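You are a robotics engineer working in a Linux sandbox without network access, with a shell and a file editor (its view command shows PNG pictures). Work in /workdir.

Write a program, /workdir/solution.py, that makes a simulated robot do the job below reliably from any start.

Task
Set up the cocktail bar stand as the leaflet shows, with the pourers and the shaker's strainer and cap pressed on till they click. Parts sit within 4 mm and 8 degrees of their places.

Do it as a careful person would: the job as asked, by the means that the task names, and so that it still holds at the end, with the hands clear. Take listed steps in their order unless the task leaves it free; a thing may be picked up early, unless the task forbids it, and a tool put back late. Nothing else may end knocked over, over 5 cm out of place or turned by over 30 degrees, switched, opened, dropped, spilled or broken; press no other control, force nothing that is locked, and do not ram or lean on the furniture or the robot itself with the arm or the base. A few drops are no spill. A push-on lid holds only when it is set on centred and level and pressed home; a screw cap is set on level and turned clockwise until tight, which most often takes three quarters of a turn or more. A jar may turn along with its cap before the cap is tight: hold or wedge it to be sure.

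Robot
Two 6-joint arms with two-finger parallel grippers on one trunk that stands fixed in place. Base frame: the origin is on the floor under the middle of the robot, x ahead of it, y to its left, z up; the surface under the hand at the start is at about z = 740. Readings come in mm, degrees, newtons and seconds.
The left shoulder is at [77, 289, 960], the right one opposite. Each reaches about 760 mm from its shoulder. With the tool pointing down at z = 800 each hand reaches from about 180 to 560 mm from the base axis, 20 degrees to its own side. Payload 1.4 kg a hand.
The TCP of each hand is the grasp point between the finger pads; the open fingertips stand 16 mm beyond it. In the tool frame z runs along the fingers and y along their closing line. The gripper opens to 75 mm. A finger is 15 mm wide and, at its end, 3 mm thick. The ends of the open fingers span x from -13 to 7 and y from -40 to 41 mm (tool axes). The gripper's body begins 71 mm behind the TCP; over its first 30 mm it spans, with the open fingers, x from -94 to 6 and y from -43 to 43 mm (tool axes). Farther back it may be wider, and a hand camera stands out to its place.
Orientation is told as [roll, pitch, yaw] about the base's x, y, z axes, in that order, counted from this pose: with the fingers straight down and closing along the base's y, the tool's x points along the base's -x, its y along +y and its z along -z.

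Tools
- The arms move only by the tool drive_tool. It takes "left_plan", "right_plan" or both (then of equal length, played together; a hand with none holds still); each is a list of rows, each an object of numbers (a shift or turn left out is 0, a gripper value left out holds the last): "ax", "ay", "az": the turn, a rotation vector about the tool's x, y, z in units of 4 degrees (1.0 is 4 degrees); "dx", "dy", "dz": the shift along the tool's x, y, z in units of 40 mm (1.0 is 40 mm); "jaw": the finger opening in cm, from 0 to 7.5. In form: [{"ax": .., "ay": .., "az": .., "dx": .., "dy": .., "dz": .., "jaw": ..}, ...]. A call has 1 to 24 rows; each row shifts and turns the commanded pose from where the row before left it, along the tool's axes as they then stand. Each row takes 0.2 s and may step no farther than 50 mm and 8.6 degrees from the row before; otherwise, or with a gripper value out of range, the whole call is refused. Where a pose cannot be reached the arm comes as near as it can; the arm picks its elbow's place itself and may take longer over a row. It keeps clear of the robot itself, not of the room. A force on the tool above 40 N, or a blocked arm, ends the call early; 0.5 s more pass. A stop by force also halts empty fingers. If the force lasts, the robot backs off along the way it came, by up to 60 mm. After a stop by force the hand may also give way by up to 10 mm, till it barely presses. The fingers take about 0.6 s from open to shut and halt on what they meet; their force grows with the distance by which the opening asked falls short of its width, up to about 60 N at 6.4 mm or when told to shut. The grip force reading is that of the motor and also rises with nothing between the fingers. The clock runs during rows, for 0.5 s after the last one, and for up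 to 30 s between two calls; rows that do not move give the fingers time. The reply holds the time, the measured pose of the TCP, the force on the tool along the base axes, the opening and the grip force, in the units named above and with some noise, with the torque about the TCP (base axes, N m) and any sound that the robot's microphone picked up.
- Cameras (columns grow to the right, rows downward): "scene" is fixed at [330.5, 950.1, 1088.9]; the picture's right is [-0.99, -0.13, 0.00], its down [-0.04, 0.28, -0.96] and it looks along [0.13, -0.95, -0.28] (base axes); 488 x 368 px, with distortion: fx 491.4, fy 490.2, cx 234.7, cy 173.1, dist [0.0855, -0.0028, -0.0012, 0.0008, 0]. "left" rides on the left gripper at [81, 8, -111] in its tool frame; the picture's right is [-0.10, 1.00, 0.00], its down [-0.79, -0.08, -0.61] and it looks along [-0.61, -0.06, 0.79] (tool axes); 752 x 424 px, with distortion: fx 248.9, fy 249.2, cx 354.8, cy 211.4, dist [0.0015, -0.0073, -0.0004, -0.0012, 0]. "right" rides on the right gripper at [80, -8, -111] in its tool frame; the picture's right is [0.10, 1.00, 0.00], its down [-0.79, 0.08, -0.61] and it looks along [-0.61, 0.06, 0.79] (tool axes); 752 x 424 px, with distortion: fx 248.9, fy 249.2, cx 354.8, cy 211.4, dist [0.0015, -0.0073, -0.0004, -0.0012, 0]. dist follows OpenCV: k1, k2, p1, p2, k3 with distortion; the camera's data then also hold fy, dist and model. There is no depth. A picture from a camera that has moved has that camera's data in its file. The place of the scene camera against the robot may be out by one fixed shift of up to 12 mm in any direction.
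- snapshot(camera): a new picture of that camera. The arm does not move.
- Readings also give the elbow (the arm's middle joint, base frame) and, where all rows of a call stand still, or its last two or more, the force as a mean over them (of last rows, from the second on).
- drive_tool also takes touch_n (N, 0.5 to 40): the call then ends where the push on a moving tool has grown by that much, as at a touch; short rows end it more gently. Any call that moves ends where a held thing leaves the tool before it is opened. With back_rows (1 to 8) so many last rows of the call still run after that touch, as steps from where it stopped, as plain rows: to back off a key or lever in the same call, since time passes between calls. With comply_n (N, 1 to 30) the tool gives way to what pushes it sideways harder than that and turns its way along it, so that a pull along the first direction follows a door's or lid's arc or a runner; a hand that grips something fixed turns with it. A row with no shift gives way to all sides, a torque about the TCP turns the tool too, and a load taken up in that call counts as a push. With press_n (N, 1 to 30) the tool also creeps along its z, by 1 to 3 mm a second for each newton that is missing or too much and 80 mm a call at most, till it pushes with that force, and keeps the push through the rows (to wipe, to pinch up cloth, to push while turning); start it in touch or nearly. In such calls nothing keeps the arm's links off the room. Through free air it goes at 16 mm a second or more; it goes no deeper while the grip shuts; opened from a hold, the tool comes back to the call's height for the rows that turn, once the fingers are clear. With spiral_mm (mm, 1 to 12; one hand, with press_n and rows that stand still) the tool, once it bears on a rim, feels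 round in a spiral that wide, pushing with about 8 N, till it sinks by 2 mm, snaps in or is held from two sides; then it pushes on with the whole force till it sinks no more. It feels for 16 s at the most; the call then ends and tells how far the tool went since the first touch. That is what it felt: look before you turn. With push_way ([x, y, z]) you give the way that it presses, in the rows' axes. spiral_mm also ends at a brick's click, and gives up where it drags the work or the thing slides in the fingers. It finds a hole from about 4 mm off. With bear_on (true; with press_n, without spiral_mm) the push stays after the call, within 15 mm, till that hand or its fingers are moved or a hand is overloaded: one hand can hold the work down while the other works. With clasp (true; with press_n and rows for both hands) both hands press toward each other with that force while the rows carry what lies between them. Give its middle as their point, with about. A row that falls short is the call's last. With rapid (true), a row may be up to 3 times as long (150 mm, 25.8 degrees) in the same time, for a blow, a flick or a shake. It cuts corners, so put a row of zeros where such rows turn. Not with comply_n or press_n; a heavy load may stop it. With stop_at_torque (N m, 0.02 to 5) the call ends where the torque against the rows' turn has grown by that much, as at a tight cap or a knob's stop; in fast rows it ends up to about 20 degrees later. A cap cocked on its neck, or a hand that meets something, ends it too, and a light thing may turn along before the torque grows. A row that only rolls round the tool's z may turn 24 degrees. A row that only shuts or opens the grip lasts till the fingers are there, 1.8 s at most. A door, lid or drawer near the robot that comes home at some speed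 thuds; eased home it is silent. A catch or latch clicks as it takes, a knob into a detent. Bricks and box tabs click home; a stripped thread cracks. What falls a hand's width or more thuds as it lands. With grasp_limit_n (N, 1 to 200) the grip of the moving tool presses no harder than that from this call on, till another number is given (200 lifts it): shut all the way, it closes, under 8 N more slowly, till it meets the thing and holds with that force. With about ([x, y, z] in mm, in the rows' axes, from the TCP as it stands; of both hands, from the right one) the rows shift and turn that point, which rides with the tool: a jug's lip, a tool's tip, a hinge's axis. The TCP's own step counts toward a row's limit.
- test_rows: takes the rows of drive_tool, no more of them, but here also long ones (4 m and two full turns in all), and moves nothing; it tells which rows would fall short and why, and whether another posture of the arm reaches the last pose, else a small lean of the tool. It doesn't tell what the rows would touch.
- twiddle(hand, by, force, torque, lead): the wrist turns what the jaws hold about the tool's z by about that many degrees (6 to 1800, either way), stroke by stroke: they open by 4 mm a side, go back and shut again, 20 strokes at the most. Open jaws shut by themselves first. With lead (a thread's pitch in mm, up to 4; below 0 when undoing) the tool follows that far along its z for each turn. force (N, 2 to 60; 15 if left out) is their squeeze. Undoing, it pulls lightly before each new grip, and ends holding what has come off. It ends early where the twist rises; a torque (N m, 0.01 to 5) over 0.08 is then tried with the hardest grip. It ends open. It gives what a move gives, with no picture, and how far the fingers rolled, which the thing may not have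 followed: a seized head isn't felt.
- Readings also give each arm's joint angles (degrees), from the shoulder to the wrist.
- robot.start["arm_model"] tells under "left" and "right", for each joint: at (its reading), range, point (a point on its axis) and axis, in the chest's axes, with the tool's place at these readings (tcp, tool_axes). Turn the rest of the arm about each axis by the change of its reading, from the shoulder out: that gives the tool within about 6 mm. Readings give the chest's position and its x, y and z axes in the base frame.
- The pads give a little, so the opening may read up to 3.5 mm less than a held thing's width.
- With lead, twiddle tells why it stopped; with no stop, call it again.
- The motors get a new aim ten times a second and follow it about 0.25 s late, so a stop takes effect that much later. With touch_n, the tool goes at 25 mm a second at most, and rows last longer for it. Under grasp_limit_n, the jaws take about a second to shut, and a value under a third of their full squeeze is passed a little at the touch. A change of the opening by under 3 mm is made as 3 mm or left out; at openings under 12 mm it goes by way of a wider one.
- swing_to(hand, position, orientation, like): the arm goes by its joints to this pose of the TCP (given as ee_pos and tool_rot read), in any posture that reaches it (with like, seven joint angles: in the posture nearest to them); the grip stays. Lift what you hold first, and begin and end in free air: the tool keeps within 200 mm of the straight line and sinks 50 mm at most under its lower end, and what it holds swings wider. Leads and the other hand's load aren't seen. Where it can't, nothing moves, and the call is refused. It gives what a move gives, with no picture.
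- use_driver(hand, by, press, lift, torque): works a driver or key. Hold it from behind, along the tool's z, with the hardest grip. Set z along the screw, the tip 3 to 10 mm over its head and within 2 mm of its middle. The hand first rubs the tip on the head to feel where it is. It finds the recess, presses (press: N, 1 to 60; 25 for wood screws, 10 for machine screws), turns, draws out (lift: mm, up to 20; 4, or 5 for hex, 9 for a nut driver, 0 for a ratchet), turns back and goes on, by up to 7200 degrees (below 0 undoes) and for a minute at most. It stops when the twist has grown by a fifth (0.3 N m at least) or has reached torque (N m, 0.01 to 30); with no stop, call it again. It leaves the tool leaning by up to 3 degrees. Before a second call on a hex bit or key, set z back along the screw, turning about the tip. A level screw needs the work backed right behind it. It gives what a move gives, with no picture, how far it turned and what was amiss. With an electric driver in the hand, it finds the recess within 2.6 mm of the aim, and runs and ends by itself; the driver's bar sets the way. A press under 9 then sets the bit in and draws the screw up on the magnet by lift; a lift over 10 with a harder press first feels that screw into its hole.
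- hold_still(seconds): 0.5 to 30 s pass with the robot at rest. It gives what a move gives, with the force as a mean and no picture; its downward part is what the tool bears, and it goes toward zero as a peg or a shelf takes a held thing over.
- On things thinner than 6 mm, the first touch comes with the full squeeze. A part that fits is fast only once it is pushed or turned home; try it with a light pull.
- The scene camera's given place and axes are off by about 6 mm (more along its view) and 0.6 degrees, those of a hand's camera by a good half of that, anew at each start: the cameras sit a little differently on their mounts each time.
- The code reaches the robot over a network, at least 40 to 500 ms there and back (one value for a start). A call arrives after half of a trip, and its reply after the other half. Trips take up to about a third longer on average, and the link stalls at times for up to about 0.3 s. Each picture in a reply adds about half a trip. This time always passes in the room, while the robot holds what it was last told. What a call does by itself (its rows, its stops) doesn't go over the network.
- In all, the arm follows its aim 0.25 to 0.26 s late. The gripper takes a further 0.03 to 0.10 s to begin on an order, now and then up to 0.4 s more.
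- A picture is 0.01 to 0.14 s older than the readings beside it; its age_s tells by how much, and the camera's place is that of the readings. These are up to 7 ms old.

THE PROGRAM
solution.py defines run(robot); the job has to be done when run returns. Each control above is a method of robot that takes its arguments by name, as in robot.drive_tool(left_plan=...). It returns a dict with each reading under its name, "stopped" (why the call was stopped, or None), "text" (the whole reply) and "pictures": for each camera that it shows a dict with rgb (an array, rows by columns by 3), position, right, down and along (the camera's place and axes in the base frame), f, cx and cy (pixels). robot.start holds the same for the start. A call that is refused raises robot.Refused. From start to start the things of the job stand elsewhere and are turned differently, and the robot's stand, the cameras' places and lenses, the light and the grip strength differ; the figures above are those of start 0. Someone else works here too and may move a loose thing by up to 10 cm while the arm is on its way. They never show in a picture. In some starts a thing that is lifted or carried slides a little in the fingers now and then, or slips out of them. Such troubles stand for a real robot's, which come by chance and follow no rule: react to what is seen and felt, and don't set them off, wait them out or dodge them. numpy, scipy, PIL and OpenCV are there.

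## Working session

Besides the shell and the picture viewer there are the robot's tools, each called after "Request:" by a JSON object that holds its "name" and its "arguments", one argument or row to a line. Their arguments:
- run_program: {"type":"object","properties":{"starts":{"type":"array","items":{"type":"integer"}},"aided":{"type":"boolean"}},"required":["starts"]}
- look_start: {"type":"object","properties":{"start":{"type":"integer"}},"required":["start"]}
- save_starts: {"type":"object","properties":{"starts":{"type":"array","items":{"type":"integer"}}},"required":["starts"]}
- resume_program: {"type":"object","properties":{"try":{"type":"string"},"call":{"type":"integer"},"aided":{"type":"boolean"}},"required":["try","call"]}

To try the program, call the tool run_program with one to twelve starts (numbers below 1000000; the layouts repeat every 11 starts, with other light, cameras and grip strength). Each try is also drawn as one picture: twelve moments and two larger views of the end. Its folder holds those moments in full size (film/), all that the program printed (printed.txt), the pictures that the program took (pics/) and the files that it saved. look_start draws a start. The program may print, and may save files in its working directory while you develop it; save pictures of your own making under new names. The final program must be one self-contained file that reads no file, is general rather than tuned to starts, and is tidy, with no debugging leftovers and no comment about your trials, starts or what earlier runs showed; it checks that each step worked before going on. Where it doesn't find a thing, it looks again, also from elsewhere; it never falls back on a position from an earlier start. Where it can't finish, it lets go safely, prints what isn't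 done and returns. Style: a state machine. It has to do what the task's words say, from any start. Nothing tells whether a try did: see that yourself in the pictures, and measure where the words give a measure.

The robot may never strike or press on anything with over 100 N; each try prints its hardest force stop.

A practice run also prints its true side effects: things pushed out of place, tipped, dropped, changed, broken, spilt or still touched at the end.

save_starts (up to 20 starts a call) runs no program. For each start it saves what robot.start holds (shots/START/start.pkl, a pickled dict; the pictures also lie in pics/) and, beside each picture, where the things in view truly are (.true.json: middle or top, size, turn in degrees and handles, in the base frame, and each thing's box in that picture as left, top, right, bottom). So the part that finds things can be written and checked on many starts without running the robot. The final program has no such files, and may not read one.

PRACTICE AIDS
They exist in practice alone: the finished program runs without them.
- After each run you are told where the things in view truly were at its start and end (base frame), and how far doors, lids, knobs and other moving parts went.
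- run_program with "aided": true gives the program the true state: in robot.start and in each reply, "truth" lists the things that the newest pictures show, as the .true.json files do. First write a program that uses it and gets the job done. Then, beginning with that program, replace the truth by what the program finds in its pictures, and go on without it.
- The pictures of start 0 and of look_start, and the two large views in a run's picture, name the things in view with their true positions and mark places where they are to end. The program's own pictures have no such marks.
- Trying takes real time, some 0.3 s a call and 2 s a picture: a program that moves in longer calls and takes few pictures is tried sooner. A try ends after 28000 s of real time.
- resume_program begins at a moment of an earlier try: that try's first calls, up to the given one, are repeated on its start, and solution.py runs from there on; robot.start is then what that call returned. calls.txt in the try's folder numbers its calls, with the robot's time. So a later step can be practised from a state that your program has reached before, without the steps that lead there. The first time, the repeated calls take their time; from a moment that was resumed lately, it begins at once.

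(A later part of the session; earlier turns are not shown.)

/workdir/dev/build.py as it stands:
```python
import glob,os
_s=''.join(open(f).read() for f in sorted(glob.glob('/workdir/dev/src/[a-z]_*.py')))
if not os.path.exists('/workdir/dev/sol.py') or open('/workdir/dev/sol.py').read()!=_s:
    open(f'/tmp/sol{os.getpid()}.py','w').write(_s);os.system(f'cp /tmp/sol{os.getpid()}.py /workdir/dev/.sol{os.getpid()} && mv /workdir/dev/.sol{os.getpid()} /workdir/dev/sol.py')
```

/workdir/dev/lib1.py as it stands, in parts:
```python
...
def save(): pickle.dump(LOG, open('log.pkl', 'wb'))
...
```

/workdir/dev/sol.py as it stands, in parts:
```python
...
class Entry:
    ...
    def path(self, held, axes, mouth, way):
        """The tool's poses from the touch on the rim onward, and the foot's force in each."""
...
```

```bash
cd /workdir; grep -l "left the tool" runs/*/printed.txt | tr '\n' ' '; echo; cat dev/src/f_move.py
```

```text
runs/035_start3/printed.txt runs/036_start3/printed.txt runs/038_start10/printed.txt runs/038_start7/printed.txt runs/040_start18/printed.txt runs/051_start209/printed.txt runs/053_start220/printed.txt runs/054_start301/printed.txt runs/054_start302/printed.txt runs/054_start303/printed.txt runs/055_start307/printed.txt 


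# ---------------------------------------------------------------- driving an arm

class Trouble(Exception):
    """A step went wrong in a way that a fresh look and a new try may mend."""


class OutOfReach(Trouble):
    """The arm cannot get there."""


class Blocked(OutOfReach):
    """The hand has met something that was not known to be there."""


class Arm:
    """One arm, driven by its joints: `aim` is what the motors are told, `read` is where they have got to."""

    STIFFNESS = np.array([80., 80., 80., 10., 10., 10.])
    SLIP = np.radians([.08, .15, .2, .15, .1, .1])

    def __init__(self, robot, side, calibration):
        self.robot, self.side, self.calibration = robot, side, calibration
        self.clicks = self.rows = 0
        self.take(robot.start)
        self.aim = self.read
        # Each joint trails its aim by a bias, plus its friction in the way it last moved. Both are learnt.
        self.trail = np.radians([(0, .3), (-.3, 1.3), (-.2, .5), (0, .7), (0, .7), (0, .5)])
        self.trail_doubt = np.radians([.1, .4, .25, .25, .2, .2])[:, None, None] ** 2 * np.eye(2)

    def listen(self, reply):
        self.clicks += any(sound in str(reply.get('heard')) for sound in ('snap', 'click'))
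        return reply

    def take(self, reply):
        self.reply, self.opening = self.listen(reply), reply[f'{self.side}_width']
        azimuth, shoulder, _, elbow, pitch, swing, roll = np.radians(reply[f'{self.side}_joint angles'])
        mirror = -SIGN[self.side]
        self.read = np.array([mirror * azimuth, shoulder, elbow, pitch, mirror * (np.pi / 2 - swing), mirror * roll])
        self.sharpen(reply[f'{self.side}_ee_pos'], read_axes(reply[f'{self.side}_tool_rot']), np.zeros(3), .0005)

    def sharpen(self, place, axes, point, doubt):
        """Readings are rounded; the told place of a point of the tool, with the tool's axes, sharpens the joints'."""
        noise = np.array([.04] * 3 + [.0005] * 3)
        tcp, now, _ = forward(self.side, self.read)
        misfit = np.r_[place - tcp - now @ point, turn_of(axes @ now.T)] / noise
        slope = self.jacobian(point) / noise[:, None]
        self.read = self.read + np.linalg.solve(slope.T @ slope + np.eye(6) / doubt ** 2, slope.T @ misfit)

    def tool(self, read):
        return self.calibration.tool(self.side, self.calibration.flexed(self.side, read))

    def joints_for(self, tcp, axes):
        return self.calibration.joints_for(self.side, tcp, axes)

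    @property
    def pose(self):
        return self.calibration.tool(self.side, self.calibration.flexed(self.side, self.read, self.aim - self.read))

    def look(self):
        picture = self.listen(self.robot.snapshot(camera=self.side))['pictures'][self.side]
        place, axes = self.calibration.told_mount[self.side]
        self.sharpen(picture['position'], picture_axes(picture) @ axes.T, place, .001)
        view = View(picture, self.side, self.calibration.flexed(self.side, self.read, self.aim - self.read), self.opening)
        self.calibration.pose_view(view)
        view.mask_hand(*self.calibration.mount[self.side])
        view.learn_wood()
        return view

    def rest(self):
        """Make the present reading the aim. The aim is only reckoned from the rows, so it drifts, and a stop loses it."""
        tcp, axes, _ = forward(self.side, self.read)
        aim = self.read
        self.take(self.robot.swing_to(hand=self.side, position=tcp.tolist(), like=self.reply[f'{self.side}_joint angles'],
                                      orientation=Rotation.from_matrix(axes @ FINGERS_DOWN).as_euler('xyz', True).tolist()))
        self.aim, self.rows = aim, 0

    def regain(self, path):
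        """Rest after a call that ended early. Hard by the robot's own body that is refused, so first go back along the path."""
        for _ in range(4):
            try:
                return self.rest()
            except self.robot.Refused:
                self.aim, back = self.read, path[max(norm(path - self.read).argmin() - 1, 0)]
                self.play(self.rows_for([back])[:24])
                self.aim = back

    def paced(self, path, step):
        """The path cut into rows of at most `step` mm, and of as much turn as suits that."""
        tcp, axes, _ = forward(self.side, path)
        lengths = np.maximum(norm(np.diff(tcp, axis=0)), 330 * norm(turn_of(axes[:-1].transpose(0, 2, 1) @ axes[1:])))
        along = np.r_[0, np.cumsum(lengths + 1e-6)]
        marks = np.linspace(0, along[-1], int(along[-1] / step) + 2)[1:]
        return np.column_stack([np.interp(marks, along, joint) for joint in path.T])

    def rows_for(self, aims):
        aims = np.vstack([self.aim, *(self.paced(np.array(pair), 44) for pair in zip([self.aim, *aims], aims))])
        tcp, axes, _ = forward(self.side, aims)
        back = axes[:-1].transpose(0, 2, 1)
        steps = np.c_[apply(back, np.diff(tcp, axis=0)) / 40, np.degrees(turn_of(back @ axes[1:])) / 4]
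        return [dict(zip(('dx', 'dy', 'dz', 'ax', 'ay', 'az'), step)) for step in steps.tolist()]

    def play(self, rows):
        self.rows += len(rows)
        self.take(self.robot.drive_tool(**{f'{self.side}_plan': rows}))

    def drive(self, aims, jaw=None):
        """Play one row for each aim. The fingers close to `jaw` at the start, or open to it at the end."""
        opens = int(jaw is not None and jaw > self.opening + 2)
        if opens and len(aims) > 1:
            aims = [*aims, aims[-1]]
        rows = self.rows_for(aims)
        if jaw is not None:
            rows[-opens]['jaw'] = float(np.clip(jaw, 0, 75)) / 10
        for first in range(0, len(rows), 24):
            self.play(rows[first:first + 24])
            why = self.reply['stopped']
            if why or any('reach' in key for key in self.reply):
                self.regain(np.vstack([self.aim, aims]))
                raise Trouble(why) if why else OutOfReach(f'the {self.side} arm fell short')
        self.aim = aims[-1]

    def relax(self):
        """Stop pushing on whatever the tool touches."""
        self.drive([self.read + self.trail[:, 0]])

    def place_of(self, point):
        tcp, axes = self.pose
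        return tcp + axes @ point

    def set_jaw(self, opening):
        self.drive([self.aim], opening)

    def with_friction(self, path):
        """The aims that make the joints follow `path`, and the way in which each joint moved last."""
        bias, friction = self.trail.T
        way, aims = np.clip((self.aim - self.read - bias) / friction, -1, 1), []
        for before, now in zip([self.read, *path], path):
            way = np.clip(way + (now - before) / .002, -1, 1)
            aims.append(now + bias + way * friction)
        return aims, way

    def learn_friction(self, way, moved):
        for k in np.flatnonzero(moved & (np.abs(way) == 1)):
            row, doubt = np.array([1., way[k]]), self.trail_doubt[k] + np.diag([.001, .0005]) ** 2
            gain = doubt @ row / (row @ doubt @ row + .005 ** 2)
            self.trail[k] += gain * np.clip(self.aim[k] - self.read[k] - row @ self.trail[k], -.012, .012)
            self.trail_doubt[k] = doubt - np.outer(gain, row @ doubt)
        self.trail[:, 1] = self.trail[:, 1].clip(.003, .045)

    def follow(self, corners, step, jaw=None, free=True):
        """Go by the joints through the corners, easing into each. `free` says that nothing will be touched."""
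        path = []
        for start, end in zip([self.read, *corners], corners):
            rows = self.paced(start + np.linspace(0, 1, 20)[:, None] * (end - start), step)
            path += [*rows[:-1], end + .25 * (np.vstack([start, rows])[-2] - end), end]
        self.trace(np.array(path), jaw, free)

    def loading(self, force, point):
        """How far the aims must lie beyond the joints for `point` of the tool to push with `force`."""
        return force @ self.jacobian(point)[:3] / 1000 / self.STIFFNESS

    def trace(self, path, jaw=None, free=True, load=0.):
        if not joint_room(path).min() > min(-1, joint_room(self.read) - 1):
            raise OutOfReach(f'a move is out of the {self.side} arm\'s reach')
        aims, way = self.with_friction(path)
        aims = np.array(aims) + load
        before = np.vstack([self.read, path])[max(len(path) - 4, 0)]
        self.drive(aims, jaw)
        if free:
            self.learn_friction(way, way * (self.read - before) > .01)

    def line(self, tcp, axes, step, pivot=np.zeros(3)):
        """Readings along a straight move of `pivot`, a point in the tool's frame."""
        start, start_axes = self.tool(self.read)
        rotation = turn_of(axes @ start_axes.T)
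        first, last = start + start_axes @ pivot, tcp + axes @ pivot
        share = np.linspace(0, 1, int(max(norm(last - first), 200 * norm(rotation)) / step) + 2)[1:, None]
        axes = turn(share * rotation) @ start_axes
        return self.joints_for(first + share * (last - first) - axes @ pivot, axes)

    def slide(self, tcp, axes, step, free=True, pivot=np.zeros(3)):
        self.trace(self.line(tcp, axes, step, pivot), free=free)

    def feel_down(self, tcp, axes):
        """Go down to a pose in short stretches, so that the hand never comes to lean hard on something unforeseen."""
        path = self.line(tcp, axes, 5)
        for stretch in np.array_split(path, (len(path) + 3) // 4):
            self.trace(stretch, free=False)
            lag = self.tool(self.read)[0] - self.tool(stretch[-1])[0]
            say('    lag', lag)  #dbg
            if lag[2] > 7 and norm(lag) > 12:
                self.relax()
                self.lift(15, 5)
                raise Blocked('the hand has met something')

    def lift(self, height, step=8):
        """Go straight up, as far as the arm reaches."""
        tcp, axes = self.tool(self.read)
        path = self.line(tcp + max(height, 1) * UP, axes, step)
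        path = path[np.minimum.accumulate(joint_room(path)) > -1]
        if len(path):
            with contextlib.suppress(OutOfReach):
                self.trace(path, free=False)

    def dip(self, point, depth):
        """Lower a point of the tool by the shoulder alone, so that no other joint slips."""
        bias, friction = self.trail[1]
        start = max(self.aim[1], self.read[1] + bias + .6 * friction)
        aims = np.tile(self.aim, (7, 1))
        aims[:, 1] = np.linspace(start, max(start, self.read[1] + bias + friction) - depth / self.jacobian(point)[2, 1], len(aims))
        self.drive(aims)

    def sink(self, point, level, stride=4.):
        """Lower a point of the tool to a level, or until it rests on something."""
        stalls, height = 0, self.place_of(point)[2]
        while stalls < 2 and height > level + .8:
            depth, before = min(height - level, stride), height
            self.dip(point, depth)
            height = self.place_of(point)[2]
            stalls = stalls + 1 if before - height < .3 * depth else 0

    def line_up(self, tcp, axes, point, height, within, tries, step=2):
        """Bring `point` of the tool to where a dip by `height` takes it to its place in this pose. Gives what settle gives."""
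        fall = self.jacobian(point)[:3, 1]
        tcp = tcp + height * fall / fall[2]
        if norm(tcp + axes @ point - self.place_of(point)) > 4:
            self.slide(tcp, axes, step, free=False, pivot=point)
        return self.settle(tcp, axes, point, within, tries, fall)

    def jacobian(self, point):
        """How a point of the tool shifts (mm) and the tool turns with each joint."""
        tcp, axes, _ = forward(self.side, self.read + 1e-5 * np.eye(7, 6))
        place = tcp + axes @ point
        return np.c_[place[:6] - place[6], turn_of(axes[:6] @ axes[6].T)].T / 1e-5

    def settle(self, tcp, axes, point, within, tries, fall=-UP, give=.03):
        """Nudge the joints until `point` of the tool is where this pose has it. Gives what is left, in tolerances.

        Sideways errors count as they will be once the point has gone on along `fall` to its proper height.
        It stops when a joint gives way by more than `give` beyond its friction.
        """
        weights, (bias, friction) = np.eye(6), self.trail.T
        weights[:2, 2] = -fall[:2] / fall[2]
        weights /= np.array(within)[:, None]
        for count in range(tries + 1):
            now, now_axes = self.pose
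            error = weights @ np.r_[tcp + axes @ point - now - now_axes @ point, turn_of(axes @ now_axes.T)]
            blocked = (np.abs(self.aim - self.read - bias) > friction + give).any()
            if norm(error) < 1 or count == tries or blocked:
                return norm(error)
            slope = weights @ self.jacobian(point)
            # Few joints should move, since each one that does may slip too far.
            choices = []
            for moving in np.mgrid[(slice(2),) * 6].reshape(6, -1).T[1:]:
                used = slope * moving
                change = np.linalg.solve(used.T @ used + np.eye(6) / .03 ** 2, used.T @ error)
                choices.append((norm(error - used @ change) ** 2 + ((used * self.SLIP) ** 2).sum(), change))
            change = min(choices, key=lambda choice: choice[0])[1]
            way, lag = np.sign(change), self.aim - self.read - bias
            push = np.maximum(way * lag, .85 * friction) + np.maximum(.8 * np.abs(change), .6 * self.SLIP)
            self.drive([self.read + bias + np.where(way, way * push, .8 * lag)])
```

```bash
cd /workdir/dev; ls; cat use.sh; cat x7.py | head -60; cat x15.py | head -70
```

```text
__pycache__
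ag.py
ba.py
ba_007_start4.pkl
build.py
cal.pkl
crop.py
du.py
dv.py
e1.py
e2.py
e3.py
e4.py
e5.py
e6.py
ed.py
final.py
final_sol.py
final_v1.py
fitarm.py
fitstand.py
harness.py
ih.py
kin0.py
lg.sh
lib0.py
lib1.py
lib2.py
lint.py
m.py
mkcal.py
mock.py
mont.py
mw.py
ov.py
p3.py
pk.py
pl.py
pool.py
pool2.py
pv.py
py
sn.py
sol.py
src
src_bak1
src_bak10
src_bak11
src_bak2
src_bak3
src_bak4
src_bak5
src_bak6
src_bak7
src_bak8
src_bak9
st.py
st_007_start4.pkl
sw.py
t.py
t1.py
t2.py
t3.py
t30.py
t4.py
t5.py
tl.py
tr.py
truecam.py
use.sh
x1.py
x10.py
x11.py
x15.py
x2.py
x3.py
x4.py
x5.py
x6.py
x7.py
x8.py
x9.py
#!/bin/bash
cd /workdir/dev && python3 build.py && python3 -c "import $1" && printf "import sys\nsys.path.insert(0,'/workdir/dev')\nfrom $1 import run\n# $(date)\n" > ../solution.py
from harness import *
import harness
ONLY=None
def run(robot,only=None,res=None,cap=2200):
    R=proxy(robot);job=Job(R);state=job.survey
    if res: job,state=resume(R,*res)
    if only:
        for k in STEPS: job.setbacks[k]=0 if any(k.startswith(o) for o in only) else job.PATIENCE
    t0=time.process_time()
    while state and R.n<cap:
        if state.__name__ in('plan','search','recover','finish'): mark(R,job,state)
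        else: print(f'[{R.n} {R.clock:.0f}s] {state.__name__}')
        try: state=state()
        except (Trouble,robot.Refused) as e:
            print('TROUBLE',end=' ');state=job.note(e)
        except Exception as e:
            print('CRASH',traceback.format_exc()[-900:]);state=job.note(e)
    import resource;print('cpu',round(time.process_time()-t0),'mem',resource.getrusage(0).ru_maxrss//1000)
    harness.summary(R,job)
"""partial job; the robot first puts the strainer (and the cap) under the platform's edge"""
from harness import *
import harness,x7
def run(robot):
    plan0=Job.plan;todo={'strainer':166,'cap':166}
    def plan(job):
        w=job.world;nm=job.step.name
        if nm not in todo: return plan0(job)
        x=todo.pop(nm)
        p=[p for p in w.parts if p.kind.name==nm][0];arm=w.arms[1];g=LOW_GRIPS[p.kind.shape][1]
        goal=Spot(Body(p.kind.shape,[x,-225,740]));S=w.obstacles(p)
        spin=SPINS[stance_costs(arm,g,goal,S).argmin()];c=stance_costs(arm,g,present_spot(p),S);print('SETUP',c.min())
        job.part,job.arm,job.grip=p,arm,g;job.axes=g.poses(p.body,SPINS[c.argmin()])[1]
        job.approach();job.grasp();arm.lift(25)
        tcp,axes=g.poses(goal.body,spin)
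        w.travel(arm,tcp+[65,0,30],axes,p,g.held);arm.slide(tcp+[60,0,5],axes,3,free=False)
        arm.slide(tcp+3*UP,axes,3,free=False);arm.settle(tcp+1*UP,axes,PADS,(1.5,1.5,1.5,.04,.04,.04),4);arm.relax();arm.set_jaw(g.opening)
        p.body=Body(p.kind.shape,g.held.carried(*arm.pose).foot*[1,1,0]+[0,0,740]);print('PUT AT',p.body.foot)
        arm.slide(tcp+[60,0,18],axes,4,free=False);arm.lift(60);job.in_hand=False;job.doubted=[p]
        return job.choose
    Job.plan=plan
    x7.run(robot,only=('tin','strainer','cap'),cap=900)
```

```bash
cd /workdir; cat dev/harness.py; for r in 035_start3 036_start3 038_start10 038_start7 040_start18 051_start209 053_start220; do echo "== $r"; grep -n -B3 -A9 "left the tool" runs/$r/printed.txt | grep -v "sight\|lag" | cut -c1-170 | grep "risen\|put cost\|left the tool\|candidate\|confirmed\|closed" | head -8; done
```

```text
import sys,os,pickle,time,traceback
sys.path.insert(0,'/workdir/dev')
from sol import *
import sol
np.set_printoptions(precision=1,suppress=True,linewidth=170)
class Proxy:
    def __init__(s,robot): s._r=robot;s.n=0;s.start=robot.start;s.Refused=robot.Refused;s.log=[];s.truth={};s.clock=0;s.note(robot.start)
    def note(s,r):
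        s.clock=r.get('clock',s.clock);s.last_truth=r.get('truth') or getattr(s,'last_truth',None)
        if r.get('truth'): s.log.append((s.n,s.clock,[(t['name'],t['centre'],t['tilt'],t['yaw']) for t in r['truth']]))
    def __getattr__(s,k):
        if k.startswith('_'): raise AttributeError(k)
        f=getattr(s._r,k)
        def call(**kw):
            s.n+=1;r=f(**kw);s.note(r)
            if k!='snapshot':
                ex={a:b for a,b in r.items() if b and type(s._r).__name__!='Fake' and not any(w in a for w in ('ee_pos','tool_rot','contact_force','wrist_torque','width','joint angles','elbow','chest','truth','text','stops so far','pictures','clock','allow','gripper_force','mean'))}
                if ex: print('   ! call',s.n,k,ex)
            return r
        return call
class Pk(pickle.Pickler):
    def persistent_id(s,o):
        if isinstance(o,Proxy): return 'robot'
        if isinstance(o,Kind): return 'K'+o.name
        if isinstance(o,Shape): return next(('S'+k.name for k in KINDS.values() if k.shape is o),None)
def dump(o,name):
    with open(name,'wb') as f: Pk(f).dump(o)
def undump(name,robot=None):
    u=pickle.Unpickler(open(name,'rb'));u.persistent_load=lambda i: robot if i=='robot' else KINDS[i[1:]] if i[0]=='K' else KINDS[i[1:]].shape
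    return u.load()
def checkpoint(R,o,tag):
    dump((R.n,o),f'cp_{tag}.pkl');print(f'CHECKPOINT {tag} call {R.n} clock {R.clock}')
def restore(R,run,tag):
    R.n,o=undump(f'/workdir/runs/{run}/cp_{tag}.pkl',R);return o
def keep(view,tag,**extra):
    v=copy.copy(view);v.cache={};v.truth=truth.R.last_truth;v.call=truth.R.n;v.__dict__.update(extra);os.makedirs('views',exist_ok=True);keep.n+=1
    dump(v,f'views/{keep.n:03d}_{tag}.pkl')
keep.n=0
def tkind(n): return n.split()[0] if 'bottle' in n else n.split()[-1]
def truth_of(R,kind,near=None):
    L=[t for t in R.last_truth or [] if tkind(t['name'])==kind]
    if near is not None: L=sorted(L,key=lambda t:norm(np.array(t['centre'])-near))[:1]
    return [(t['centre'],'tilt',t['tilt'],'yaw',t['yaw'],t['foot_top_z']) for t in L]

def ang(R): return np.degrees(turn_of(R))
def perr(arm,tcp,axes,point=np.zeros(3)):
    p,A=arm.pose;return (p+A@point-tcp-axes@point).round(1),ang(A@axes.T).round(1)
def truth(kind,body):
    L=[t for t in truth.R.last_truth or [] if tkind(t['name'])==kind.name]
    if not L: return ''
    t=min(L,key=lambda t:norm(np.array(t['centre'])-body.middle));return f"T{(np.array(t['centre'])-body.middle).round().astype(int).tolist()} z{t['foot_top_z']} tilt{t['tilt']} yaw{t['yaw']}"
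def say(*a): print(*a)
for _k in ('ang','perr','truth','say','keep'): setattr(sol,_k,globals()[_k])
class Pk(Pk):
    def persistent_id(s,o):
        if isinstance(o,Step): return 'T'+o.name
        if isinstance(o,Shape) and not any(k.shape is o for k in KINDS.values()): return None
        return super().persistent_id(o)
def undump(name,robot=None):
    u=pickle.Unpickler(open(name,'rb'));u.persistent_load=lambda i: robot if i=='robot' else KINDS[i[1:]] if i[0]=='K' else STEPS[i[1:]] if i[0]=='T' else KINDS[i[1:]].shape
    return u.load()
def proxy(robot): truth.R=Proxy(robot);return truth.R
def resume(R,run,n):
    R.n,(job,state)=undump(f'/workdir/runs/{run}/cps/{n}.pkl',R);return job,getattr(job,state)
def mark(R,job,state):
    os.makedirs('cps',exist_ok=True);dump((R.n,(job,state.__name__)),f'cps/{R.n}.pkl');print(f'[{R.n} {R.clock:.0f}s] {state.__name__}')

def summary(R,job):
    pickle.dump(R.log,open('truthlog.pkl','wb'))
    print('setbacks',{k:v for k,v in job.setbacks.items() if v},'calls',R.n,'clock',R.clock)
    print('.'*2400)
import contextlib
@contextlib.contextmanager
def quiet():
    a,b=sol.say,sol.keep;n=[0]
    def k(*x,**y):
        n[0]+=1
        if n[0]<=3: b(*x,**y)
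    sol.say,sol.keep=(lambda *x:0),k
    try: yield
    finally: sol.say,sol.keep=a,b
sol.quiet=quiet
_confirm=sol.confirm
def confirm(*a):
    with quiet(): return _confirm(*a)
sol.confirm=confirm
== 035_start3
795:TROUBLE pick 2: stopped in row 6 (right hand): the held thing left the tool; the commanded pose is now the measured one
1201-  put cost 20.7 [ 240.  -438.1  741.4] [-0.  -1.   0.1]
1202:TROUBLE pick 3: stopped in row 11 (right hand): the held thing left the tool; the commanded pose is now the measured one
== 036_start3
298-  put cost 2.1 [494.8  -9.2 839. ] [0. 0. 1.]
299:TROUBLE red pourer: stopped in row 8 (right hand): the held thing left the tool; the commanded pose is now the measured one
== 038_start10
1173:   ! call 1447 drive_tool {'stopped': 'stopped in row 8 (right hand): the held thing left the tool; the commanded pose is now the measured one', 'heard': 'thud', 'st
1174:TROUBLE pick 4: stopped in row 8 (right hand): the held thing left the tool; the commanded pose is now the measured one
1179-  candidate pick [435.4 204.4 744.6] [0.5 0.9 0.1] 3.64 T[3, -2, 0] z[732.0, 758.0] tilt86 yaw-27.0
1180-  confirmed 1.6 [437.5 204.5 744.8] [0.5 0.9 0.1] T[0, -3, 0] z[732.0, 758.0] tilt86 yaw-27.0
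1227-  put cost 18.6 [383.  439.1 741.4] [-0.  -1.   0.1]
1228:   ! call 1532 drive_tool {'stopped': 'stopped in row 24 (left hand): the held thing left the tool; the commanded pose is now the measured one', 'stopped in row 24 (
1229:TROUBLE pick 4: stopped in row 24 (left hand): the held thing left the tool; the commanded pose is now the measured one
1234-  candidate pick [429.8 276.  744.6] [-0.7  0.7  0.1] 3.03 T[1, -1, 0] z[732.0, 758.0] tilt86 yaw45.0
== 038_start7
316-  closed 20.9 26.4
318:   ! call 399 drive_tool {'stopped': 'stopped in row 5 (right hand): the held thing left the tool; the commanded pose is now the measured one', 'stopped in row 5 (rig
319:TROUBLE red pourer: stopped in row 5 (right hand): the held thing left the tool; the commanded pose is now the measured one
324-  candidate pourer [ 644.3 -415.9  749.8] [1. 0. 0.] 0.81 T[-4, -1, 0] z[736.0, 764.0] tilt90 yaw81.0
325-  confirmed 1.03 [ 643.3 -416.3  747.5] [ 1.  -0.2 -0. ] T[-3, -1, 3] z[736.0, 764.0] tilt90 yaw81.0
== 040_start18
276-  closed 18.0 26.5
279:   ! call 387 drive_tool {'stopped': 'stopped in row 1 (right hand): the held thing left the tool; the commanded pose is now the measured one', 'stopped in row 1 (rig
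280:TROUBLE red pourer: stopped in row 1 (right hand): the held thing left the tool; the commanded pose is now the measured one
288-  candidate pourer [ 848.2 -301.2  749.8] [-0.5  0.9  0. ] 1.31 T[6, -1, 0] z[739.0, 761.0] tilt90 yaw21.0
289-  confirmed 0.82 [ 848.8 -299.9  750.3] [-0.4  0.9 -0. ] T[5, -2, 0] z[739.0, 761.0] tilt90 yaw21.0
560:   ! call 733 drive_tool {'stopped': 'stopped in row 7 (right hand): the held thing left the tool; the commanded pose is now the measured one', 'stopped in row 7 (rig
561:TROUBLE stirrer: stopped in row 7 (right hand): the held thing left the tool; the commanded pose is now the measured one
== 051_start209
37-  put cost 1.1 [481.9 -70.5 758. ] [0. 0. 1.]
38:   ! call 115 drive_tool {'stopped': 'stopped in row 5 (right hand): the held thing left the tool; the commanded pose is now the measured one', 'stopped in row 5 (righ
39:TROUBLE tin: stopped in row 5 (right hand): the held thing left the tool; the commanded pose is now the measured one
45-  candidate tin [ 130.8 -410.2  789.8] [0. 0. 1.] 0.54 T[-3, -295, -764] z[-9.0, 61.0] tilt87 yaw163.0
46-  confirmed 0.32 [ 130.6 -411.3  791.4] [-0. -0.  1.] T[-3, -294, -765] z[-9.0, 61.0] tilt87 yaw163.0
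47-  candidate tin [338.6 666.5 765.8] [1. 0. 0.] 0.5 T[-211, -1371, -740] z[-9.0, 61.0] tilt87 yaw163.0
48-  confirmed 0.46 [311.9 679.8 746.7] [-1.  -0.1  0.3] T[-184, -1385, -721] z[-9.0, 61.0] tilt87 yaw163.0
== 053_start220
189-  put cost 19.3 [ 262.8 -130.3  740. ] [0. 0. 1.]
190:   ! call 325 drive_tool {'stopped': 'stopped in row 12 (right hand): the held thing left the tool; the commanded pose is now the measured one', 'stopped in row 12 (r
191:TROUBLE cap: stopped in row 12 (right hand): the held thing left the tool; the commanded pose is now the measured one
196-  candidate cap [ 219.3 -234.9  752. ] [0. 0. 1.] 1.42 
197-  confirmed 0.83 [ 217.  -234.2  753.6] [-0.  0.  1.] 
```

```bash
cd /workdir; for r in 035_start3 036_start3 038_start10 038_start7 040_start18 051_start209 053_start220; do echo "== $r"; awk '/ cost .* axis .* at /{last=$0} /put cost/{put=$0} /TROUBLE.*left the tool/{print "PICK",last; print "PUT",put; print substr($0,1,50); f=1} f&&/confirmed/{print; f=0}' runs/$r/printed.txt | cut -c1-150; done; sed -n 268,282p runs/040_start18/printed.txt | cut -c1-200
```

```text
== 035_start3
PICK pick 2 cost 3.2 right axis [-0.5 -0.  -0.9] at [ 533.  -231.2  789.2]
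PUT   put cost 2.2 [419.3  99.5 750. ] [0. 0. 1.]
TROUBLE pick 2: stopped in row 6 (right hand): the
PICK pick 3 cost 29.7 right axis [-1. -0. -0.] at [ 378.8 -280.9  744.6]
PUT   put cost 20.7 [ 240.  -438.1  741.4] [-0.  -1.   0.1]
TROUBLE pick 3: stopped in row 11 (right hand): th
== 036_start3
PICK red pourer cost 3.0 right axis [-0.9 -0.  -0.5] at [ 238.1 -481.2  749.5]
PUT   put cost 2.1 [494.8  -9.2 839. ] [0. 0. 1.]
TROUBLE red pourer: stopped in row 8 (right hand):
== 038_start10
PICK pick 4 cost 5.6 right axis [-0.7 -0.  -0.7] at [ 622.8 -132.5  789.2]
PUT   put cost 2.6 [508.2 134.5 746. ] [0. 0. 1.]
TROUBLE pick 4: stopped in row 8 (right hand): the
  confirmed 1.6 [437.5 204.5 744.8] [0.5 0.9 0.1] T[0, -3, 0] z[732.0, 758.0] tilt86 yaw-27.0
PICK pick 4 cost 76.0 left axis [ 1. -0. -0.] at [436.3 204.1 743.6]
PUT   put cost 18.6 [383.  439.1 741.4] [-0.  -1.   0.1]
TROUBLE pick 4: stopped in row 24 (left hand): the
  confirmed 1.65 [429.5 276.6 745.3] [-0.7  0.8  0.1] T[2, -2, 0] z[732.0, 758.0] tilt86 yaw45.0
== 038_start7
PICK red pourer cost 81.6 right axis [-0.6  0.7  0.5] at [ 660.8 -374.7  748.4]
PUT   put cost 11.7 [535.4 109.3 839.5] [0. 0. 1.]
TROUBLE red pourer: stopped in row 5 (right hand):
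  confirmed 1.03 [ 643.3 -416.3  747.5] [ 1.  -0.2 -0. ] T[-3, -1, 3] z[736.0, 764.0] tilt90 yaw81.0
== 040_start18
PICK red pourer cost 83.6 right axis [-0.6  0.7  0.5] at [ 657.5 -376.7  749.8]
PUT   put cost 12.9 [535.  109.3 839.5] [0. 0. 1.]
TROUBLE red pourer: stopped in row 1 (right hand):
  confirmed 0.82 [ 848.8 -299.9  750.3] [-0.4  0.9 -0. ] T[5, -2, 0] z[739.0, 761.0] tilt90 yaw21.0
PICK stirrer cost 6.8 right axis [-0.9 -0.  -0.5] at [ 632.6 -263.4  818.4]
PUT   put cost 1.7 [459.5 -27.3 745. ] [0. 0. 1.]
TROUBLE stirrer: stopped in row 7 (right hand): th
  confirmed 0 [497.7   2.9 775.4] [-0.3 -1.   0. ] T[74, -8, 2] z[736.0, 818.0] tilt115 yaw-93.0
== 051_start209
PICK tin cost 1.8 right axis [-0.3 -0.  -0.9] at [ 327.  -191.2  788.5]
PUT   put cost 1.1 [481.9 -70.5 758. ] [0. 0. 1.]
TROUBLE tin: stopped in row 5 (right hand): the he
  confirmed 0.32 [ 130.6 -411.3  791.4] [-0. -0.  1.] T[-3, -294, -765] z[-9.0, 61.0] tilt87 yaw163.0
== 053_start220
PICK cap cost 53.4 right axis [ 0.5 -0.  -0.9] at [ 161.5 -229.3  751.7]
PUT   put cost 19.3 [ 262.8 -130.3  740. ] [0. 0. 1.]
TROUBLE cap: stopped in row 12 (right hand): the h
  confirmed 0.83 [ 217.  -234.2  753.6] [-0.  0.  1.] 
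  label error 0.2 T[1, -1, 0] z[756.0, 851.0] tilt0 yaw-91.0 stand 0.1
[373 757s] choose
[373 757s] plan
red pourer cost 83.6 right axis [-0.6  0.7  0.5] at [ 657.5 -376.7  749.8]
[373 757s] approach
    sight [-3.   0.6 -0.6] [ 0.1 -0.1  0.7] 0.47 T[3, -2, 1] z[740.0, 760.0] tilt90 yaw39.0
[376 780s] grasp
  at grip [ 7.  -1.4  6.9] [-0.2 -1.4 -0.5]
  closed 18.0 26.5
TROUBLE red pourer: the fingers did not close on the part
[386 793s] recover
   ! call 387 drive_tool {'stopped': 'stopped in row 1 (right hand): the held thing left the tool; the commanded pose is now the measured one', 'stopped in row 1 (right hand)': 'the held thing left th
TROUBLE red pourer: stopped in row 1 (right hand): the held thing left the tool; the commanded pose is now the measured one
[388 795s] recover
[391 799s] make_sure
```

```bash
cd /workdir; cat > dev/sheet.py <<'E'
import sys,glob,os
from PIL import Image, ImageDraw
run=sys.argv[1];a,b=int(sys.argv[2]),int(sys.argv[3]);n=int(sys.argv[4]) if len(sys.argv)>4 else 20
d={int(os.path.basename(f).split('_')[0]):f for f in glob.glob(f'/workdir/runs/{run}/pics/*.png')}
ks=sorted(k for k in d if a<=k<=b)
if len(ks)>n: ks=[ks[round(i*(len(ks)-1)/(n-1))] for i in range(n)]
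c=4 if len(ks)>9 else 3 if len(ks)>4 else 2
W=1400//c;H=W*424//752
sheet=Image.new('RGB',(W*c,H*((len(ks)+c-1)//c)))
for i,k in enumerate(ks):
    im=Image.open(d[k]).convert('RGB').resize((W,H),Image.LANCZOS);ImageDraw.Draw(im).text((3,3),os.path.basename(d[k]),fill='yellow')
    sheet.paste(im,(i%c*W,i//c*H))
sheet.save('/workdir/v/a.jpg',quality=88)
E
python3 dev/sheet.py 055_start307 615 700 24
```

```text
(no output)
```

View /workdir/v/a.jpg

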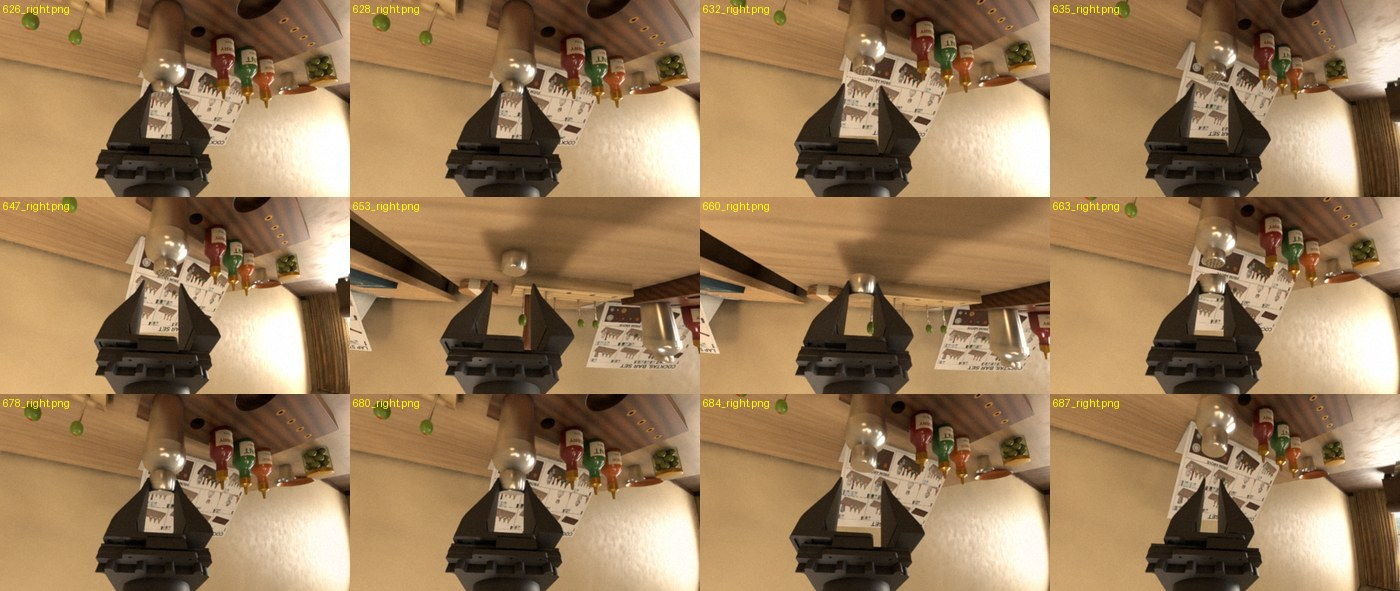

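```bash
cd /workdir; python3 dev/sheet.py 055_start307 694 760 24
```

```text
(no output)
```

View /workdir/v/a.jpg

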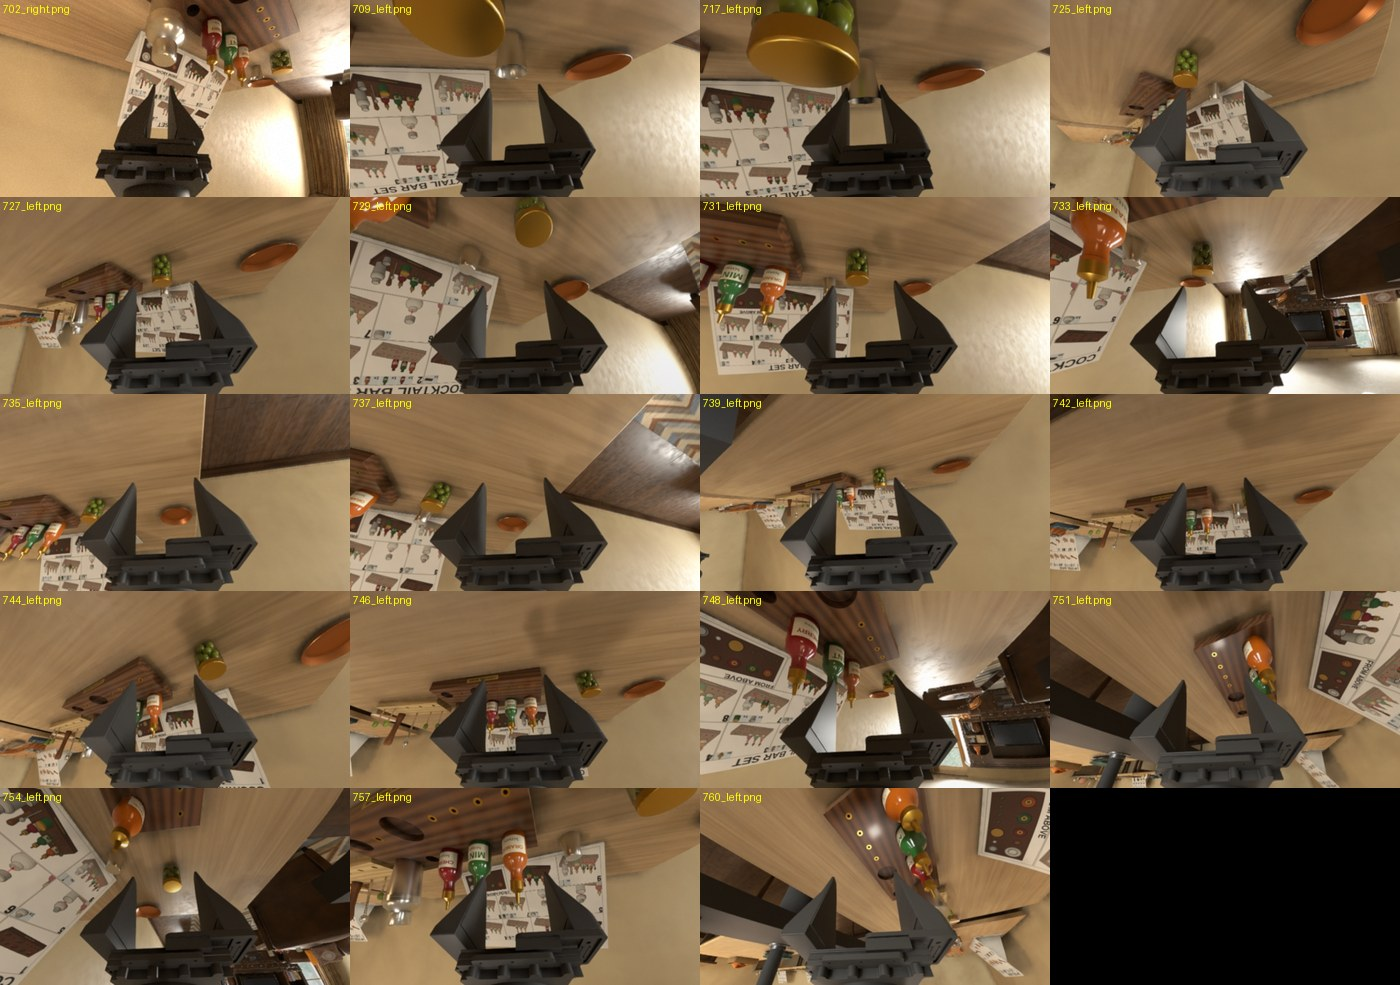

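```bash
cd /workdir/dev; grep -n "def colour_fill" -A16 src/c_view.py; grep -n "lies\|lying\|resting(" src/*.py | grep -v "#dbg" | cut -c1-175; cat ed.py; cat x11.py | head -40
```

```text
92:    def colour_fill(self, body, colour, against):
93-        """How well a colour shows just inside a body's outline, less `against` times how well just outside."""
94-        if colour == 'steel':
95-            return .25
96-        mask, band, (height, radius) = np.zeros_like(self.free), np.ones((15, 15), np.uint8), body.shape.profile.T
97-        rings = self.project(body.at(height)[:, None] + radius[:, None, None] * heading(np.arange(24) * np.pi / 12) @ body.axes.T)
98-        for pair in zip(rings, rings[1:]):
99-            cv2.fillConvexPoly(mask, cv2.convexHull(np.vstack(pair).round().astype(np.int32)), 1)
100-        inside, outside = (mask - cv2.erode(mask, band)) * self.free, (cv2.dilate(mask, band) - mask) * self.free
101-        return (self.likeness(colour) * (inside / (inside.sum() + 30) - against * outside / (outside.sum() + 30))).sum()
102-
103-    def edge_field(self, blur):
104-        if 'field' not in self.cache:
105-            self.cache['field'] = edge_field(self.contrast()) * self.free[..., None]
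106-        if blur not in self.cache:
107-            self.cache[blur] = cv2.GaussianBlur(self.cache['field'], (0, 0), blur)
108-        return self.cache[blur]
src/b_shapes.py:164:        self.lies = bool(self.axis[2] < .7)
src/b_shapes.py:262:    def __init__(self, name, shape, colour, heights, sure, count=1, floor=TABLE, lies=False, rim=0):
src/b_shapes.py:264:        self.count, self.floor, self.lies, self.rim = count, floor, lies, rim
src/b_shapes.py:266:    def resting(self, lying, floor, yaw=0.):
src/b_shapes.py:268:        if not lying:
src/b_shapes.py:290:    Kind('pourer', POURER, 'brass', (18,), .14, count=3, lies=True))}
src/e_find.py:95:    def __init__(self, kind, lying, board=None, likelihood=1.):
src/e_find.py:96:        self.kind, self.board, self.floor = kind, board, board.origin[2] if board else TABLE if lying else kind.floor
src/e_find.py:97:        self.likelihood = 1. if lying == kind.lies and not board else likelihood
src/e_find.py:98:        self.slim = lying and kind.floor == RACK_FLOOR
src/e_find.py:99:        yaws = np.arange(0, 360 if lying else 1, 6 if self.slim else 15)
src/e_find.py:100:        self.bodies = [kind.resting(lying, self.floor, yaw) for yaw in np.radians(yaws)]
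src/e_find.py:102:        self.rim = 0 if lying else kind.rim
src/e_find.py:208:    turns = [.02 * loose, .02 * loose, .15] if body.lies else [.004, .004, .001] if body.shape.stands else [.03, .03, .001]
src/e_find.py:209:    return spread_along(np.eye(3), np.multiply(turns, loose), [4 * loose, 4 * loose, .7 * loose ** (1 + body.lies)])
src/e_find.py:239:        score *= np.clip(glint(view, seen.at(kind.heights[-1])) / .6, 0, 1.4) if body.lies else 1
src/h_plan.py:43:    """Grips all along a lying part, each with the fingers' lowest corner just over the floor."""
src/h_plan.py:49:            over = finger @ up - (finger @ up).min() - min(kind.resting(True, 0).at(height)[2] - .5, 7)
src/h_plan.py:70:    if not part.body.lies and max(part.body.foot[2], part.kind.floor) > TABLE + 2:
src/h_plan.py:135:    """A grip at any slant on the collar of a lying pourer, for fetching it out of a tight corner."""
src/h_plan.py:162:    grips = rough_grips(part.kind) if part.body.lies else LOW_GRIPS.get(part.kind.shape, [])
src/i_world.py:81:        """How the stand, with the parts that are seated on it, lies in a view."""
src/i_world.py:198:        self.find([Posture(kind, kind.lies) for kind in KINDS.values()], views + more, self.area, 1.5, .33)
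src/i_world.py:210:                and not part.body.lies and norm((part.body.middle - place)[:2]) < 170]
src/i_world.py:217:        postures = [Posture(kind, lying, board, .9 if kind in self.strayed else .4)
src/i_world.py:218:                    for board in (None, self.stand, self.rack) for lying in (False, True)
src/i_world.py:219:                    if lying or kind.shape.stands or not (board or kind.lies)]
src/i_world.py:238:        """Whether a part can be there without being inside something else. The leaflet's pale border mimics a lying stirrer."""
src/i_world.py:240:        solids = [solid for solid in self.solids() if body.lies or kind.floor == TABLE or solid is not self.rack]
src/i_world.py:245:        views, heights = [], np.linspace(0, kind.shape.length, 3) if body.lies else kind.heights[-1:]
src/i_world.py:265:                bodies += other_ways(body) if body.lies and not kind.lies else []
src/k_job.py:39:    return GRIPS[part.kind.shape] + FALLEN_GRIPS.get(part.kind.shape, []) * part.body.lies
src/k_job.py:107:def table_spots(world, part, upright, lying):
src/k_job.py:114:    poses = [kind.resting(False, TABLE)] * upright + [kind.resting(True, TABLE, yaw) for yaw in np.arange(12 * lying) * np.pi / 6]
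src/k_job.py:130:        spots += table_spots(world, part, shape.stands, part.body.lies)
src/l_machine.py:137:        if short > (10 if body.lies else 5):
src/l_machine.py:139:        # Fingertips that stop short of a lying part rest on its floor, so it lies higher than was thought.
src/l_machine.py:140:        body = body.moved(shift=max(short - 4, 0) * body.lies * UP)
src/l_machine.py:143:        if body.lies and body.shape in (TIN, JIGGER) and arm.opening > 25 and abs(arm.opening + 1 - grip.width) > 3:
src/l_machine.py:145:            raise Trouble('the part lies the other way round')
src/l_machine.py:207:                          + 30 * (spot.body.lies == spot.body.shape.stands) for spot in spots])
src/l_machine.py:378:        if not (body.lies or body.shape.stands or self.part.seat or self.spot and self.spot.depth):
def sub(f,a,b,n=1):
    import glob
    f=glob.glob('/workdir/dev/src/'+f+'*')[0];s=open(f).read(); assert s.count(a)>=1,(f,a); open(f,'w').write(s.replace(a,b) if n==0 else s.replace(a,b,n))
from harness import *
def run(robot):
    R=proxy(robot);w=World(R);L,arm=w.arms
    for a in w.arms: a.rest()
    L.follow([L.joints_for(*own_pose('left',*PARK))],40)
    J=lambda *p: arm.joints_for(*own_pose('right',*p))
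    A,B=J(400,250,960,0,10),J(330,330,1020,-15,0)
    def go(*qs,step=40):
        for q in qs: arm.drive(arm.paced(arm.aim+np.linspace(0,1,20)[:,None]*(q-arm.aim),step))
    def check(tag):
        go(B,A);p,a,_=forward('right',arm.read);p0,a0,_=forward('right',A);print(tag,np.round(np.degrees(arm.aim-arm.read),2).tolist(),(p-p0),ang(a@a0.T))
    check('0');check('0')
    for k in range(3):
        for _ in range(4): go(J(420,520,960,-20,12),J(440,300,950,-75,0),J(400,40,960,45,20))
        check('loops')
    for _ in range(6): arm.set_jaw(20);arm.set_jaw(70)
    check('jaw')
    p=arm.pose[0]
    for _ in range(4): r=R.drive_tool(right_plan=[{'dx':.004}]*24)
    arm.take(r);print('tiny',arm.pose[0]-p)
    for _ in range(4): r=R.drive_tool(right_plan=[{'dx':-.004}]*24)
    arm.take(r);check('tiny')
    for _ in range(30): arm.drive([A+RNG.normal(0,.015,6)])
    check('nudges')
    for _ in range(4): go(J(560,230,965,-25,25),step=4)  ; go(J(520,250,945,-20,25),step=3)
    check('slow')
    for _ in range(3):
        q=A.copy();q[1:4]=np.radians([60,24,40]);go(q)
        go(A)
    check('stretch')
    for _ in range(3):
        q=A.copy();q[3]=np.radians(88);q[1]-=.1;go(q);go(A);q=A.copy();q[5]=np.radians(118);go(q);go(A)
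    check('limits')
    for _ in range(6): arm.look()
    check('look')
    arm.set_jaw(0);go(J(420,450,900,0,10),J(420,450,790,0,10));arm.sink(np.array([0,0,16.]),TABLE-10)
    load=arm.loading(-UP,np.zeros(3))
    for f in (8,12,16,20): arm.drive([arm.read+arm.trail[:,0]+s*f*load for s in (.92,1,1)]);print(f,arm.reply['right_contact_force'])
    arm.relax();arm.lift(150);check('press')
    arm.rest();check('rest')
```

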